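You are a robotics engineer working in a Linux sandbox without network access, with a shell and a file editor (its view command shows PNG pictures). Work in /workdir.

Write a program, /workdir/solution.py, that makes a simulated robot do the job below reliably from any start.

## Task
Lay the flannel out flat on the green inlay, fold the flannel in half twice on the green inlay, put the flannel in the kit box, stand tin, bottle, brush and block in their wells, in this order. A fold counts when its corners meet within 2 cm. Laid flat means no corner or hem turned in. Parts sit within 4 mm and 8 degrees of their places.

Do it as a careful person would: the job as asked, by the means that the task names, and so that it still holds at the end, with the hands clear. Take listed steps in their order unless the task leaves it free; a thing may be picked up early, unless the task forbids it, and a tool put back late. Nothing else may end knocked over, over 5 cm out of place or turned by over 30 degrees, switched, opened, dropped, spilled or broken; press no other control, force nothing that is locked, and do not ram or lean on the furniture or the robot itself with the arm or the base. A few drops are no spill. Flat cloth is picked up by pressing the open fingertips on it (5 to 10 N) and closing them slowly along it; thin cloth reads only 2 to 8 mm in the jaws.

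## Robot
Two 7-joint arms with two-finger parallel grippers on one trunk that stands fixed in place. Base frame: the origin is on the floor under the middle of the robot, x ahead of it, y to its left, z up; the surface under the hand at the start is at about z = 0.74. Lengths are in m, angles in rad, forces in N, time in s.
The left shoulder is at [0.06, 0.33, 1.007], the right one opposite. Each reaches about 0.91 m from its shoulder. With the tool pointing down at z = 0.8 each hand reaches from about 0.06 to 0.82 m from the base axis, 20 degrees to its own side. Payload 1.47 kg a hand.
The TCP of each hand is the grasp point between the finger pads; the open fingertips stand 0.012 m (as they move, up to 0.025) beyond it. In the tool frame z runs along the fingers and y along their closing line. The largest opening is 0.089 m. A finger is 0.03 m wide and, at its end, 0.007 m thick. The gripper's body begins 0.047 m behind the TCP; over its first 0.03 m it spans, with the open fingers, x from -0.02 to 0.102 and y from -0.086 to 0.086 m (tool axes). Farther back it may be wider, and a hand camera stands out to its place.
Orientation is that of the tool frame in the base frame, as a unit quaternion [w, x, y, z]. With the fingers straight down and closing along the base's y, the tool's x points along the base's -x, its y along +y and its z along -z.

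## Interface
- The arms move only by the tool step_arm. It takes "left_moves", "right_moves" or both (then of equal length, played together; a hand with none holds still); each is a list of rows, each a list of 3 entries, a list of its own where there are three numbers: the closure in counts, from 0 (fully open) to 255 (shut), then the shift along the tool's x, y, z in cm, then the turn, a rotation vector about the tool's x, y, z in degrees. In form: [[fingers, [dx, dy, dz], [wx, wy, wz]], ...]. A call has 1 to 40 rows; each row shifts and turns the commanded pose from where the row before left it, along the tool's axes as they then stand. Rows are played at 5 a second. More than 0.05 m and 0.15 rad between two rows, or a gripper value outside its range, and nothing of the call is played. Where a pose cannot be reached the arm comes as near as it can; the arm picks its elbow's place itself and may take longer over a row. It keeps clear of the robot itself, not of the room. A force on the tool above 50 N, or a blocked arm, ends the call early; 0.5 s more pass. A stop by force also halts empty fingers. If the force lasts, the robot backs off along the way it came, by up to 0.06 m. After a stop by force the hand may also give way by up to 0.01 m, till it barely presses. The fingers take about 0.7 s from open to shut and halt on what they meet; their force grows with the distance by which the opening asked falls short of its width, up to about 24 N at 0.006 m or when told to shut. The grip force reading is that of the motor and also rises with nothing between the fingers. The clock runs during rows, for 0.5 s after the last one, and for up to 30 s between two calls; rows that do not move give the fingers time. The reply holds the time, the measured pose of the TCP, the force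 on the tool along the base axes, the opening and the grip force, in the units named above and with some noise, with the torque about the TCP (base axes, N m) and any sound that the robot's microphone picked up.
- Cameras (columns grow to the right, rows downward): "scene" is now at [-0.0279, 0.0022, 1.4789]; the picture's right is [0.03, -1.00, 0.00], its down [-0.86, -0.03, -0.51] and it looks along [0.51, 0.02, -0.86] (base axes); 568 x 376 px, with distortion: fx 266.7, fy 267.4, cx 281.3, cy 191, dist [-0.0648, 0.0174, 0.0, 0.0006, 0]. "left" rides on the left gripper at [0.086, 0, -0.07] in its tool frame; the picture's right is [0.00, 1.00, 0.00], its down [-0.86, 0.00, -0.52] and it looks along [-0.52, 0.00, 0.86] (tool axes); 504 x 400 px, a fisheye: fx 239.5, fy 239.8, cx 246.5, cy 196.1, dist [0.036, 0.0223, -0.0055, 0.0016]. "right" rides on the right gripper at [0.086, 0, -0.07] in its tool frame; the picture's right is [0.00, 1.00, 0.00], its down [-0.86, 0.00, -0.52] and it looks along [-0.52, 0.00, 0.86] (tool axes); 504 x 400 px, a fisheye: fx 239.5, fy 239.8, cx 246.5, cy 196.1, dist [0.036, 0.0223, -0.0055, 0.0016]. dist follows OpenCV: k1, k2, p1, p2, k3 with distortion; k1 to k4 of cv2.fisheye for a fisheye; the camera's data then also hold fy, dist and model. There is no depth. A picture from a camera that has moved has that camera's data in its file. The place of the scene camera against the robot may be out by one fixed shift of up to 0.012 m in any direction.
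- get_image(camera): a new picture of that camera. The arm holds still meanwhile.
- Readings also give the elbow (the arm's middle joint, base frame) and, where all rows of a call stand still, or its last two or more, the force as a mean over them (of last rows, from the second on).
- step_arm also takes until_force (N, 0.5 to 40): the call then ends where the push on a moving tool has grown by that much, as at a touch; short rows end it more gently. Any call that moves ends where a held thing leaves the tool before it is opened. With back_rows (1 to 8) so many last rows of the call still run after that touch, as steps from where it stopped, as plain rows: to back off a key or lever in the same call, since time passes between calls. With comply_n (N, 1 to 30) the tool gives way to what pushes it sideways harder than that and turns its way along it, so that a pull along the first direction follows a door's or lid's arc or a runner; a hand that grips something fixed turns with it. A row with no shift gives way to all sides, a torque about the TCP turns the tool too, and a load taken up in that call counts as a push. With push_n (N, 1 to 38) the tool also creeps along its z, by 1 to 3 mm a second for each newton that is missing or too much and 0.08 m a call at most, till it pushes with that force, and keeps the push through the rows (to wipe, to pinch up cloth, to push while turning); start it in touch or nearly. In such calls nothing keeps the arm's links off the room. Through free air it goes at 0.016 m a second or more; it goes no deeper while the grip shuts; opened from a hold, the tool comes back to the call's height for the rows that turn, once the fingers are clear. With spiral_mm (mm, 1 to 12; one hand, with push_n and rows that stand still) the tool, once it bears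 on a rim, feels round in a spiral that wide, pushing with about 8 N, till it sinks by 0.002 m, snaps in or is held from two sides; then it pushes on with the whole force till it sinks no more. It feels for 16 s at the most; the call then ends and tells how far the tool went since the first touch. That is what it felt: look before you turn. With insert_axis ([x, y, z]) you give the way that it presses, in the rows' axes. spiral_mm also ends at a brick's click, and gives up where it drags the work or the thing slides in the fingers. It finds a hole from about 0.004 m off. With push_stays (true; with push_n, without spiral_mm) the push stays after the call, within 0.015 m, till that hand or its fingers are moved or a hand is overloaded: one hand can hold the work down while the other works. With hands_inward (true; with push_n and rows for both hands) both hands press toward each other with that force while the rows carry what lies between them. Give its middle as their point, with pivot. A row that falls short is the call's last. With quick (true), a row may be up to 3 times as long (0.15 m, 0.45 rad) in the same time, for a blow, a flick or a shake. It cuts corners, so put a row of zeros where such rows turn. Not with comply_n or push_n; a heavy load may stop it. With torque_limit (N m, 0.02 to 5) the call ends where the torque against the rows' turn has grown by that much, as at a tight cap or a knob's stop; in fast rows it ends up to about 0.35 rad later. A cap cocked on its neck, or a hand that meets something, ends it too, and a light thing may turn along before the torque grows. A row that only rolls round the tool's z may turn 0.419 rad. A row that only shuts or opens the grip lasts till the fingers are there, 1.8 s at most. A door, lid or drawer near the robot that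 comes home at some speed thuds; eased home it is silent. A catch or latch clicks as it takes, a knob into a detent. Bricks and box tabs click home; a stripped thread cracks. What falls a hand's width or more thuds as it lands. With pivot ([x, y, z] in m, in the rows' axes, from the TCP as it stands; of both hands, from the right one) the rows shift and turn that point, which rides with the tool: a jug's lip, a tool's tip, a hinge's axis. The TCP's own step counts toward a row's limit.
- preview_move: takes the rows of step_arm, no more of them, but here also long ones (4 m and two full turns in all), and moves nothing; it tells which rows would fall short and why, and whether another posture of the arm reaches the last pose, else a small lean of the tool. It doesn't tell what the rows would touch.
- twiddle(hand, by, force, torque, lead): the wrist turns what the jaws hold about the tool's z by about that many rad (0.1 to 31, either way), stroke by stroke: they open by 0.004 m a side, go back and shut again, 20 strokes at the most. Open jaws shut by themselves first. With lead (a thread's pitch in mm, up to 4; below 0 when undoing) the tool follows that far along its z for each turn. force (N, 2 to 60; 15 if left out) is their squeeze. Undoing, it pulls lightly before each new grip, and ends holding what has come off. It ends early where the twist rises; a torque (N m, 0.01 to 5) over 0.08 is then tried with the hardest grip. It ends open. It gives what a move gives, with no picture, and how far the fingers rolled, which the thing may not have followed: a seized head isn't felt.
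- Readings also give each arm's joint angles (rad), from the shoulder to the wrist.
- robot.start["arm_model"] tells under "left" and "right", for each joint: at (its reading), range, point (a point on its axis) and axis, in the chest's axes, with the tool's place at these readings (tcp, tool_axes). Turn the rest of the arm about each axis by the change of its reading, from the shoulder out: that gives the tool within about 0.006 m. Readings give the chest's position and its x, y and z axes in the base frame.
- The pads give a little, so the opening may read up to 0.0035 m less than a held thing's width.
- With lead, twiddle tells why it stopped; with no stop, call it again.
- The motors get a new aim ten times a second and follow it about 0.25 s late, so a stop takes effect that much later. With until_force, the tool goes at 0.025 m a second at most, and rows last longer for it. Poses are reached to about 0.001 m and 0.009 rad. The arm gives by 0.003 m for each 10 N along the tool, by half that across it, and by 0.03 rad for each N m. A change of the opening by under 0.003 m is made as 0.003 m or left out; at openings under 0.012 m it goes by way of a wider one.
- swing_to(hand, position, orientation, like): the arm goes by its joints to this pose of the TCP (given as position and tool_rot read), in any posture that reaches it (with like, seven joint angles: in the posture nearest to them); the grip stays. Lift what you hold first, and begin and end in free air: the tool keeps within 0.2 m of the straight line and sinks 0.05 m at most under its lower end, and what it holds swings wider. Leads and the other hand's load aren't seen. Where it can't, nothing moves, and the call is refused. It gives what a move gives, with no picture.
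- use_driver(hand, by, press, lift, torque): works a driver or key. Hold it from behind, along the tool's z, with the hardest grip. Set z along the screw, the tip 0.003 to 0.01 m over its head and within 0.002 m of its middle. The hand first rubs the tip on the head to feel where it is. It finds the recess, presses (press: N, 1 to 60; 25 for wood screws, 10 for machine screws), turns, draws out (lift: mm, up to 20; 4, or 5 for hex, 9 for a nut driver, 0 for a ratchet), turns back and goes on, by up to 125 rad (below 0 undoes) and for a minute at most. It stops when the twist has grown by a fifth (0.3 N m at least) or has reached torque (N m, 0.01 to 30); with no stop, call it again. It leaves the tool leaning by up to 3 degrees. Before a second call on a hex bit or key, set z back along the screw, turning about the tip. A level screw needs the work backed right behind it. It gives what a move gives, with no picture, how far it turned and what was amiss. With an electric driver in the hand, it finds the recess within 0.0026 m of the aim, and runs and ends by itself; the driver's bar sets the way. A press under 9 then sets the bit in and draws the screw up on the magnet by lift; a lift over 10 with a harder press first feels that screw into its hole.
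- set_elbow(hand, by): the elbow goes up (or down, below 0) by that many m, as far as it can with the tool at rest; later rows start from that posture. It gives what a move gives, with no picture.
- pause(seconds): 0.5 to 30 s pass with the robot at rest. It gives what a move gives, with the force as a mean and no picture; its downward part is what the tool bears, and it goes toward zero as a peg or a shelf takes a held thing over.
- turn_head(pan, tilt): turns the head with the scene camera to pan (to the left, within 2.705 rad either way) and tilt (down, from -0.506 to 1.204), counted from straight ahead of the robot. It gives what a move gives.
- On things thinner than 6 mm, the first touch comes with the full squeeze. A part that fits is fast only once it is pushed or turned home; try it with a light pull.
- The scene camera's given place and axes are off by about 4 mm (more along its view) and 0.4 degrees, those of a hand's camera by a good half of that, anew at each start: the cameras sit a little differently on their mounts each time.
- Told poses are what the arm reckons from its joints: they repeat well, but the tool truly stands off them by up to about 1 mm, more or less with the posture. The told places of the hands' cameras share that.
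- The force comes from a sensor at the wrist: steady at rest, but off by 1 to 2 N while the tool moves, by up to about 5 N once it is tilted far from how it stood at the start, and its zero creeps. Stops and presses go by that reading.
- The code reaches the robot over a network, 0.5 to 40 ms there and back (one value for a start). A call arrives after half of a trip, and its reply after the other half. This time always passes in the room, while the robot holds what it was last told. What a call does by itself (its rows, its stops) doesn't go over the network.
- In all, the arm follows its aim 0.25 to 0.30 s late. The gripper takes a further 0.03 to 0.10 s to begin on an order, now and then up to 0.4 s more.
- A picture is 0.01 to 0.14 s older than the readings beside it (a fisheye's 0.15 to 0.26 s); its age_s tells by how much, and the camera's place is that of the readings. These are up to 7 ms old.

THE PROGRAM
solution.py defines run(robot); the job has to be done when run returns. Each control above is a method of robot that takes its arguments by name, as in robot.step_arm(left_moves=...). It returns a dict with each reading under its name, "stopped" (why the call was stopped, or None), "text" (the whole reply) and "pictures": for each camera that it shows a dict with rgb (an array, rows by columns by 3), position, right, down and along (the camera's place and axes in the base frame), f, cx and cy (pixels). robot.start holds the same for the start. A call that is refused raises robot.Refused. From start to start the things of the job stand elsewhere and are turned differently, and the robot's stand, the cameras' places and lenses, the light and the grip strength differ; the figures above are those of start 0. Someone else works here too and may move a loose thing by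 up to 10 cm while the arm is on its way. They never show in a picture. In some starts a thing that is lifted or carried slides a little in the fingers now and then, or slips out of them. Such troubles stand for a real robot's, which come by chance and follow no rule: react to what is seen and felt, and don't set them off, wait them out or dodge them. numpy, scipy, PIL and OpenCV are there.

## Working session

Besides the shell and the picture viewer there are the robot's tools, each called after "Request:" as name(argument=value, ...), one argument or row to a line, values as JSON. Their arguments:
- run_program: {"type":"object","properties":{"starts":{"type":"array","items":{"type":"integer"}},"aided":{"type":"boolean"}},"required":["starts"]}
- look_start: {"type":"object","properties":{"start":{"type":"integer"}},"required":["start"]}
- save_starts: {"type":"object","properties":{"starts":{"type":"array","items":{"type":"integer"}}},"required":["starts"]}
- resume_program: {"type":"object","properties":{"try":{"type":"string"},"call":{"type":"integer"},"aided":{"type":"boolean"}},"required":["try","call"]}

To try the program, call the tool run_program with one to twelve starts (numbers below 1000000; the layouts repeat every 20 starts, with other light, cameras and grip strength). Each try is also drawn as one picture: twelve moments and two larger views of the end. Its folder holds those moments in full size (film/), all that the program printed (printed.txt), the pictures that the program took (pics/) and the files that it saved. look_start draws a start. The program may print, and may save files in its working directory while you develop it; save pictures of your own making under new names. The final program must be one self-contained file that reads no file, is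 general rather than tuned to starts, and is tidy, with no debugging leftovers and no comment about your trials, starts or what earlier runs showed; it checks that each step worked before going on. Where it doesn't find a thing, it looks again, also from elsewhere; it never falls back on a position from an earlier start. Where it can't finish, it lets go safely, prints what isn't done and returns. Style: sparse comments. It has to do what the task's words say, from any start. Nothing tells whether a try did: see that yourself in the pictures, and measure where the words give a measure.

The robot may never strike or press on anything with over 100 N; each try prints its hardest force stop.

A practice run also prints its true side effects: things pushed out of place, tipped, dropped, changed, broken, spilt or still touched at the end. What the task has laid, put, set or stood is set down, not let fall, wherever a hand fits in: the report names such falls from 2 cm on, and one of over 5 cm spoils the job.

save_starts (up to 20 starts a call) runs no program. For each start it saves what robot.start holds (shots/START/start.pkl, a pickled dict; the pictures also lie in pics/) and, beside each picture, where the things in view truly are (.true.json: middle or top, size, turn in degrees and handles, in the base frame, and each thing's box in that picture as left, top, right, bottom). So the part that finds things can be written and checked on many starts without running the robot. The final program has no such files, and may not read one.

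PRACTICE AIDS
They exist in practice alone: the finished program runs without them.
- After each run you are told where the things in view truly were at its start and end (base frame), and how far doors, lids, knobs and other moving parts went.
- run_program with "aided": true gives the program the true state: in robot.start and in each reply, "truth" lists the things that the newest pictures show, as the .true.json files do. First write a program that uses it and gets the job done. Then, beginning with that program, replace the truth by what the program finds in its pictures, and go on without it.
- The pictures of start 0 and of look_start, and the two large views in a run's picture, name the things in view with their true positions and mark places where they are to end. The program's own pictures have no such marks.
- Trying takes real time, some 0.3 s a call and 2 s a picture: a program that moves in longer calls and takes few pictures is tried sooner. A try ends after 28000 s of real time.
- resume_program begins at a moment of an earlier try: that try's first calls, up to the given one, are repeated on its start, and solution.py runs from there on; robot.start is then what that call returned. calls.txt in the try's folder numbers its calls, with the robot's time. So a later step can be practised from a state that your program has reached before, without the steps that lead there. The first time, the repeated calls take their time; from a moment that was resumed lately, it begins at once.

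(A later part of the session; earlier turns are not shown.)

View /tmp/a.png

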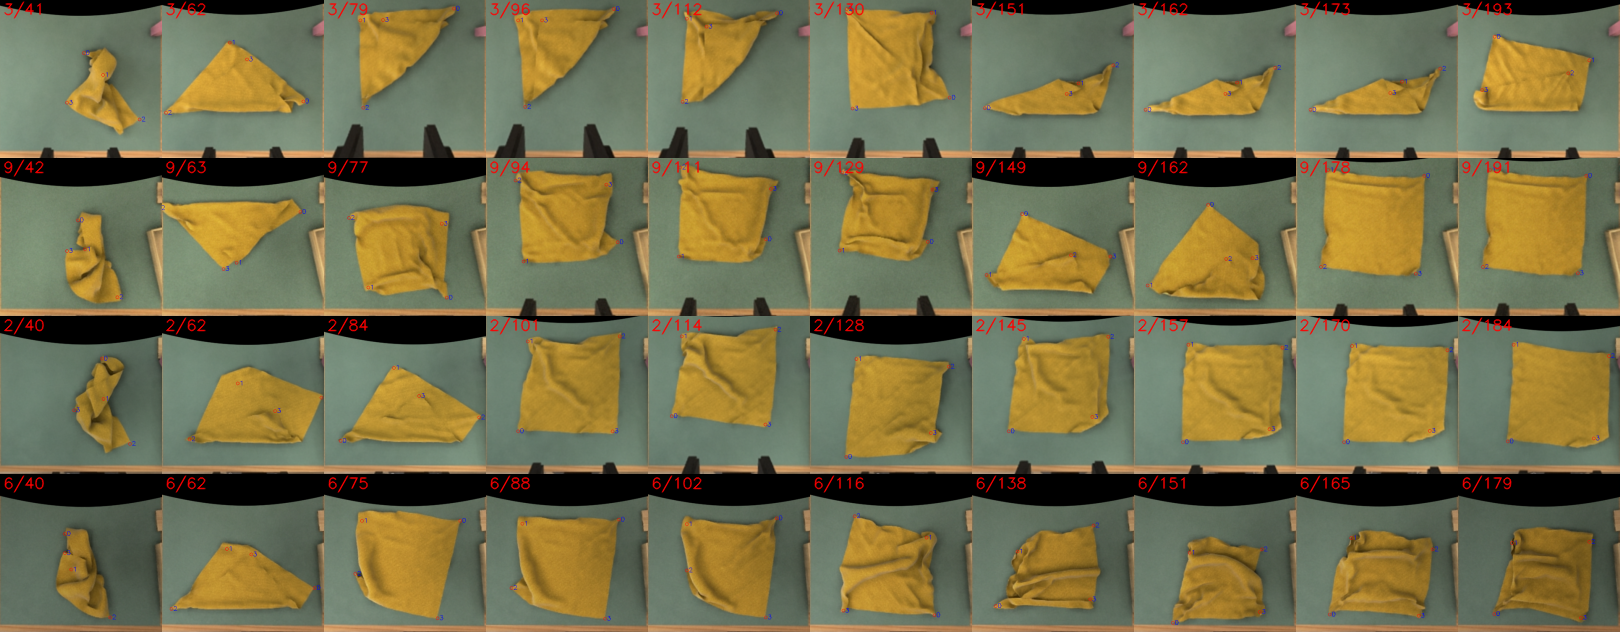

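```bash
cd /workdir && cat src/40_table.py src/90_run.py dev/drycloth.py /tmp/ed.py; cat mk.sh
```

```text
WALL_MARGIN = 0.012


class Grid:
    """A plan view of the table: cell (i, j) lies at origin + cell * (i, j)."""

    def __init__(self, low, high, cell):
        self.origin, self.cell = np.array(low[:2], float), cell
        self.shape = tuple(np.ceil((np.array(high[:2]) - self.origin) / cell).astype(int))
        self.xy = self.world(np.stack(np.indices(self.shape), -1))

    def world(self, ij):
        return self.origin + self.cell * np.asarray(ij, float)

    def index(self, xy):
        return (np.asarray(xy)[..., :2] - self.origin) / self.cell

    def warp(self, cam, image, z, fill=0.0):
        px = cam.project(np.dstack([self.xy, np.full(self.shape, z)])).astype(np.float32)
        return cv2.remap(image.astype(np.float32), px[..., 0], px[..., 1], cv2.INTER_LINEAR,
                         borderMode=cv2.BORDER_CONSTANT, borderValue=(fill,) * 4)

    def read(self, plan, xy):
        ij = self.index(xy)
        return ndimage.map_coordinates(plan.astype(np.float32), np.moveaxis(ij, -1, 0), order=1)

    def outline(self, mask):
        found, _ = cv2.findContours(mask.astype(np.uint8), cv2.RETR_EXTERNAL, cv2.CHAIN_APPROX_NONE)
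        return self.world(max(found, key=cv2.contourArea)[:, 0, ::-1])


def disc(radius):
    r = int(np.ceil(radius))
    return (np.hypot(*np.mgrid[-r:r + 1, -r:r + 1]) <= radius + 0.01).astype(np.uint8)


def grow(mask, radius):
    return cv2.dilate(mask.astype(np.uint8), disc(radius)) > 0


def shrink(mask, radius):
    return cv2.erode(mask.astype(np.uint8), disc(radius)) > 0


def largest(mask):
    labels, n = ndimage.label(mask)
    if n == 0:
        return mask
    return labels == 1 + np.argmax(np.bincount(labels.ravel())[1:])


def tints(cam, balance=(0.0, 0.0), blur=0.7):
    """Per pixel: log red/green and log blue/green less a camera's cast, and the brightness."""
    rgb = cv2.GaussianBlur(cam.rgb.astype(np.float32), (0, 0), blur)
    logs = np.log(rgb + 4)
    return logs[..., 0] - logs[..., 1] - balance[0], logs[..., 2] - logs[..., 1] - balance[1], rgb.max(-1)


def own_gripper(cam, p, R, opening):
    """The pixels of a hand camera that its gripper or the lens' rim may cover."""
    rows, cols = np.indices((cam.h, cam.w))
    hidden = np.uint8((np.hypot(cols - cam.c[0], rows - cam.c[1]) > 1.1 * cam.f[0]) | (rows - cam.c[1] > 138))
    profile = np.array([(0, 0.001), (0.009, 0.001), (0, -0.055), (0.03, -0.045), (0.06, -0.06)])
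    profile += (opening / 2 - 0.0007, fingertip(opening))
    for side in (-1, 1):
        finger = np.array([(x, side * y, z) for x in (-0.016, 0.016) for y, z in profile])
        cv2.fillConvexPoly(hidden, cv2.convexHull(np.int32(np.round(cam.project(p + finger @ R.T)))), 1)
    return hidden > 0


class Table:
    """The table top with the green inlay, and each camera's colour cast measured on the inlay."""

    def __init__(self, rig):
        self.rig = rig
        self.z = 0.74
        rig.ceiling = self.z + 0.1
        self.balance = {}
        self.mount = {}

    def weigh(self, cam, camera):
        red, blue, value = tints(cam, blur=2.0)
        usable = (value > 50) & ~cam.hidden
        if camera in HANDS:
            xy = cam.on_plane(np.moveaxis(np.indices((cam.h, cam.w))[::-1], 0, -1), self.z)[..., :2]
            usable &= np.all((xy > self.low) & (xy < self.high), -1)
        if usable.sum() > 3000:
            green = largest(usable & (red < np.percentile(red[usable], 2) + 0.06))
            self.balance[camera] = (float(np.median(red[green])), float(np.median(blue[green])))

    def read(self, cam, camera):
        cam.mounted(self.mount.get(camera, np.zeros(6)))
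        cam.hidden = np.zeros((cam.h, cam.w), bool)
        if camera in HANDS:
            cam.hidden = own_gripper(cam, self.rig.place(camera), self.rig.axes(camera), self.rig.width(camera))
        if camera not in self.balance:
            self.weigh(cam, camera)
        cam.cast = self.balance.get(camera, self.balance['scene'])
        cam.red, cam.blue, cam.value = tints(cam, cam.cast)
        wood = np.hypot(cam.red - 0.45, cam.blue + 0.29) < 0.06
        green = (np.hypot(cam.red, cam.blue) < 0.06) & ~cam.hidden
        cam.level = cam.value / np.median(np.r_[cam.value[wood], 1.25 * cam.value[green], 160.0])
        return cam

    def look(self, camera):
        return self.read(self.rig.look(camera), camera)

    def on_inlay(self, xy, margin=0.0):
        return bool(np.all(xy[:2] > self.low + margin) and np.all(xy[:2] < self.high - margin))

    def vantage(self, hand, xy, height, heading, lean=13.0):
        """The pose that puts a hand's camera at a height over a place."""
        eye = at(xy + 0.1 * height * toward(heading), self.z + height)
        return self.rig.reach(hand, lambda R: eye - R @ EYE, heading, lean * toward(heading))

    def parking(self, hand):
        side = SIDES[hand]
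        p = at((max(self.mid[0] - 0.1, 0.4), self.mid[1] - 0.04 + side * 0.35), self.z + 0.25)
        return self.rig.reach(hand, lambda R: p, side * 30.0)

    def park(self, *hands):
        return self.rig.fly({h: [(*self.parking(h), 0.04)] for h in hands or HANDS})

    def view(self, hand, xy, height, heading, lean=13.0, opening=0.0887):
        """A picture of a place from a hand's camera, or None if the hand can't get there."""
        try:
            pose = self.vantage(hand, xy, height, heading, lean)
        except Unreachable:
            return None
        return self.look(hand) if self.rig.fly({hand: [(*pose, opening)]}) else None

    def survey(self, cam):
        """Find the inlay and the table's right end, where the wall stands, in a scene picture."""
        grid = Grid((0.1, -1.0), (1.2, 0.8), 0.004)
        green = grid.warp(cam, (np.abs(cam.red) < 0.09) & (np.abs(cam.blue) < 0.1) & (cam.value > 40), self.z) > 0.5
        green = largest(grow(shrink(green, 2), 2))
        if green.sum() * grid.cell ** 2 < 0.08:
            return False
        points = grid.xy[green]
        low, high = points.min(0), points.max(0)
        if np.any(high - low < 0.42) or np.any(high - low > 0.56):
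            return False
        self.low, self.high, self.mid = low, high, (low + high) / 2
        wood = grid.warp(cam, (cam.red > 0.3) & (cam.blue < -0.14), self.z) > 0.5
        wood = grow(shrink(wood, 2), 2)[np.abs(grid.xy[:, 0, 0] - self.mid[0]) < 0.24]
        self.rig.wall = float(np.percentile(grid.xy[0, wood[wood.any(1)].argmax(1), 1], 20)) + WALL_MARGIN
        self.grid = Grid((self.low[0] - 0.06, self.rig.wall), self.high + (0.12, 0.2), 0.002)
        return True

    def border(self, cam):
        """Pixels on the inlay's border, and the side that each lies on: near, right, far, left."""
        offsets = np.arange(-0.035, 0.0351, 0.0005)
        rgb = (cam.rgb / 255.0) ** 2.2
        warmth = rgb[..., 0] - rgb[..., 1] * np.exp(2.2 * cam.cast[0])
        pixels, sides = [], []
        for side in range(4):
            axis, out = side % 2, np.eye(3)[side % 2] * (1 if side > 1 else -1)
            run = np.arange(self.low[1 - axis] + 0.03, self.high[1 - axis] - 0.03, 0.006)
            spots = np.full((len(run), 3), self.z)
            spots[:, axis], spots[:, 1 - axis] = (self.high if side > 1 else self.low)[axis], run
            lines = spots[:, None] + offsets[:, None] * out
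            red, warm, hidden = cam.sample(cam.red, lines), cam.sample(warmth, lines), cam.sample(cam.hidden, lines, 1.0)
            for line, tint, level, unseen in zip(lines, red, warm, hidden):
                i = int(np.argmax(tint > 0.22))
                if not 14 <= i < len(offsets) - 16 or unseen[i - 14:i + 16].any():
                    continue
                if np.abs(tint[i - 14:i - 8]).max() < 0.1 and tint[i + 8:i + 16].min() > 0.34:
                    low, high = level[i - 12:i - 8].mean(), level[i + 8:i + 12].mean()
                    share = np.clip((level[i - 8:i + 9] - low) / (high - low), -0.1, 1.1)
                    pixels.append(cam.project(line[i + 8] - out * 0.0005 * (share.sum() - 0.5)))
                    sides.append(side)
        return np.reshape(pixels, (-1, 2)), np.array(sides, int)

    def fit_mounts(self, cams):
        """The hand cameras' mount errors under which the inlay's border is one rectangle in all pictures."""
        seen = [(HANDS.index(hand), cam, *self.border(cam)) for hand, cam in cams]
        seen = [(k, cam, cam.rays(px) @ cam.rot, sides) for k, cam, px, sides in seen if len(sides) > 10]
        scale = np.r_[[0.002] * 3, [0.004] * 3]
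        rough = np.r_[self.low - self.mid, self.high - self.mid, 0.0]

        def misfit(v):
            parts = [v[:12], (v[12:] - rough) / 0.02]
            for k, cam, rays, sides in seen:
                cam.mounted(v[6 * k:6 * k + 6] * scale)
                d = rays @ cam.rot.T
                distance = (self.z - cam.pos[2]) / d[:, 2]
                xy = ((cam.pos + d * distance[:, None])[:, :2] - self.mid) @ turn(UP * v[16])[:2, :2]
                off = xy[np.arange(len(sides)), sides % 2] - v[12:16][sides]
                parts.append(off * -d[:, 2] / (0.002 * distance + 0.0004))
            return np.concatenate(parts)

        best = optimize.least_squares(misfit, np.r_[np.zeros(12), rough], loss='soft_l1').x
        self.mount.update(left=best[:6] * scale, right=best[6:12] * scale)
        self.rig.wall += (best[13] + best[15]) / 2
        self.low, self.high = self.mid + best[12:14], self.mid + best[14:16]
        self.mid = (self.low + self.high) / 2

    def calibrate(self):
        cams = []
        self.park()
        for hand in HANDS:
            middle, corner = self.mid + (-0.05, SIDES[hand] * 0.06), self.mid + (-0.2, SIDES[hand] * 0.19)
            az = self.rig.azimuth(hand, corner)
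            views = [(middle, 0.42, 0), (middle, 0.42, -90), *[(corner, 0.23, az + a) for a in (-140, -50, 45, 135)],
                     (middle, 0.42, 90)]
            cams += [(hand, cam) for cam in (self.view(hand, *view) for view in views) if cam]
            self.park(hand)
        self.fit_mounts(cams)


def run(robot):
    rig = Rig(robot)
    table = Table(rig)
    table.survey(table.read(Cam(robot.start['pictures']['scene']), 'scene'))
    table.calibrate()
    scene = Scene(table)
    scene.survey([kind.name for kind in KINDS])
    try:
        Flannel(scene).put_away()
        if ITEMS:
            table.park('left')
            scene.survey([kind.name for kind in KINDS])
            scene.study_box('tin')
            for kind in KINDS:
                Stower(scene).stow(kind)
    except Trouble as trouble:
        print('Not done:', trouble)
    table.park()
import sys,time
exec(open('/workdir/dev/dry.py').read())
src=open('/workdir/dev/plancheck.py').read(); exec(src[src.index('FULL='):src.index('for n in')])
def poly(t,P):
    m=np.zeros(t.grid.shape,np.uint8); cv2.fillPoly(m,[np.int32(np.round(t.grid.index(np.array(P))))[:,::-1]],1); return Shape(t.grid,m>0)
def rect(t,c,a,b,ang,skew=0): return poly(t,[c+toward(ang)*u*a/2+across(toward(ang))*(v*b/2+u*skew) for u,v in((1,1),(-1,1),(-1,-1),(1,-1))])
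Flannel.closer=lambda s,shape,h,tip:(shape,tip); Flannel.unmoved=lambda *a:True
_ab=Pincers.abandon
def ab(s,h): out.append('ABANDON'); _ab(s,h)
Pincers.abandon=ab
_go=Pincers.go
def go(s,st,*a,**k):
    r=_go(s,st,*a,**k); LE.append(max(norm(aim_of(x[h][1])[1]) for x in st for h in x))
    if not r: out.append('GOFAIL')
    return r
Pincers.go=go
import os
if os.environ.get('WHY'):
    _re=Rig.rehearse
    def re(s,poses,q=None,cl=None):
        g,e=_re(s,poses,q,cl)
        if cl and g<=0.006:
            qq=dict(q); op=dict(s.opening)
            for k,stage in enumerate(zip(*poses.values())):
                bad=None
                for h,(p,R,w) in zip(poses,stage):
                    x=s.chain[h].solve(p,R,qq[h],rounds=10); op[h]=w
                    if x is None or not s.chain[h].allows(x): bad=('limit',h,x if x is None else np.round(x,2)); break
                    qq[h]=x
                    if cl(h,x,w)<=0.006: bad=('scene',h)
                if not bad and s.off_wall('right',qq['right'])<=0.002: bad=('wall',np.round(qq['right'],2))
                if not bad and s.room(qq,op)<=0.006: bad=('arms',)
                if bad: print('   why',n,len(out),k,'/',len(poses[h]),round(g,3),*bad,[np.round(x[0],2) for x in stage]); break
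        return g,e
    Rig.rehearse=re
    _fl=Rig.fly
    def fl(s,ways,**k):
        a={h:(np.round(s.place(h),2),round(aim_of(s.axes(h))[0])) for h in HANDS}; x=_fl(s,ways,**k)
        if not x: print('   nofly',n,len(out),a,{h:(np.round(w[-1][0],2),round(aim_of(w[-1][1])[0])) for h,w in ways.items()})
        return x
    Rig.fly=fl
    _rc=Rig.reach
    def rc(s,h,place,hd,lean=(0,0),along=None):
        try: return _rc(s,h,place,hd,lean,along)
        except Unreachable:
            if along is None: print('   unreach',n,len(out),h,np.round(place(aim(hd,lean)),2),round(hd))
            raise
    Rig.reach=rc
for n in (map(int,sys.argv[1:]) if sys.argv[1:] else range(20)):
    r=Dry(n); r.thin=True; rig=Rig(r); t=Table(rig); t.survey(t.read(Cam(r.start['pictures']['scene']),'scene')); t.park(); tr=truth(n); sc=Scene(t); t.look=lambda h:True
    c=np.array(tr['kit box']['centre'][:2]); k=np.array(tr['kit box top']['top'][:2]); sc.box=Box(c,bearing(c-k)-90,t.z)
    sc.things={k.name:true_thing(k,tr[FULL[k.name]],n) for k in KINDS}; out=[]; f=Flannel(sc); G=t.mid; H=f.home; t0=time.time()
    def step(name,fn,shape,xy=H,h=0.42):
        global cloth_plan,LE
        LE=[0]; cloth_plan=lambda *a:(shape.mask,np.ones_like(shape.mask)); f.overview(xy,h); ta=r.t
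        try: x=fn(shape)
        except Unreachable: x='UNREACH'
        out.append('%s%s(%d,%ds)'%(name,'' if x is True or isinstance(x,np.ndarray) or x is None else ' '+str(x).upper(),max(LE),r.t-ta))
    def heap(s,m=1):
        global cloth_plan
        A=H+(-0.12,-0.16)+0.45*toward(58); cone=poly(t,[A,A-toward(58+m*17)*0.29,A-toward(58)*0.39,A-toward(58-m*10)*0.28]); cloth_plan=lambda *a:(cone.mask,None); return f.open_heap(s)
    def spread(away):
        def fn(s):
            f.let_go_at=[p for p,_,_ in s.tips() if (p-s.mid)@toward(away)>0]; f_h=f.hems; f.hems=lambda s,q:f_h(s,q)[:1 if s.area>0.07 else 2]; plan=f.plan_spread(s,Quad(s)); f.hems=f_h
            return bool(plan) and f.spread(s,*plan)
        return fn
    for m in(1,-1): step('heap',lambda s:heap(s,m),poly(t,[G+(-0.18,-0.05),G+(-0.05,0.07),G+(0.13,0),G+(0,-0.05)])); E=np.mean(f.let_go_at,0); sd=1 if E[0]>G[0] else -1; f.let_go_at=[]; step('kite%d'%sd,spread(90-90*sd),poly(t,[E+(0,0.19),E+(-sd*0.28,0.07),E+(-sd*0.13,-0.21),E+(0,-0.14)]))
    if os.environ.get('KITE'): print(n,' '.join(out),flush=True); continue
    for nm,away,ang in(('near',0,0),('far',180,0),('L',-60,30),('R',60,-30),): step(nm,spread(away),rect(t,H,.312,.312,ang) if ang==0 else rect(t,H+(0.02,0),.312,.312,ang))
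    E=np.array([np.clip(0.57,G[0]+0.01,G[0]+0.08),H[1]+0.05]); step('tri',spread(0),poly(t,[E+(0,0.21),E+(-0.225,0),E+(0,-0.21)]))
    for sk in(0.01,-0.01): step('sq',lambda s:f.square_up(s,Quad(s)) or (r.t-0>0),rect(t,H,.312,.312,0,sk))
    for k in range(4): step('w%d'%k,lambda s:f.wipe_open(s,Quad(s),Quad(s).corners[k]) or f.rig.opening['left']>0.07 or f.rig.opening['right']>0.07,rect(t,H,.312,.312,0)); t.park()
    step('f1',f.fold_once,rect(t,H,.312,.312,3))
    c=H+(0.01,0); step('f2',f.fold_twice,rect(t,c,.312,.158,25),c)
    c=H+(0.035,-0.05); step('box',f.into_box,rect(t,c,.16,.16,0),c,0.26); b=sc.box.world(Box.BAY); step('in',lambda s:bool(f.is_in_box(s)),rect(t,b,.16,.16,sc.box.yaw),b,0.3)
    step('fetch',lambda s:f.fetch(s) or f.hands.holding(['right']),rect(t,b,.16,.16,sc.box.yaw),b); _ab(f.hands,H)
    print(n,np.round(G,2),round(H[1]-G[1],2),' '.join(out),'short',r.short,'gap %.3f'%r.worst,'sw',r.swings,'%.0fs'%(time.time()-t0),flush=True)
def sub(path, old, new):
    path='/workdir/src/'+path
    s=open(path).read(); assert s.count(old)==1,(path,old[:60],s.count(old)); open(path,'w').write(s.replace(old,new))
def cut(path, start, end, new):
    path='/workdir/src/'+path
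    s=open(path).read(); a=s.index(start); b=s.index(end,a) if end else len(s); open(path,'w').write(s[:a]+new+s[b:])
#!/bin/sh
cd /workdir; cat src/*.py dev/harness.py "$@" > solution.py; python3 -m py_compile solution.py; date
```

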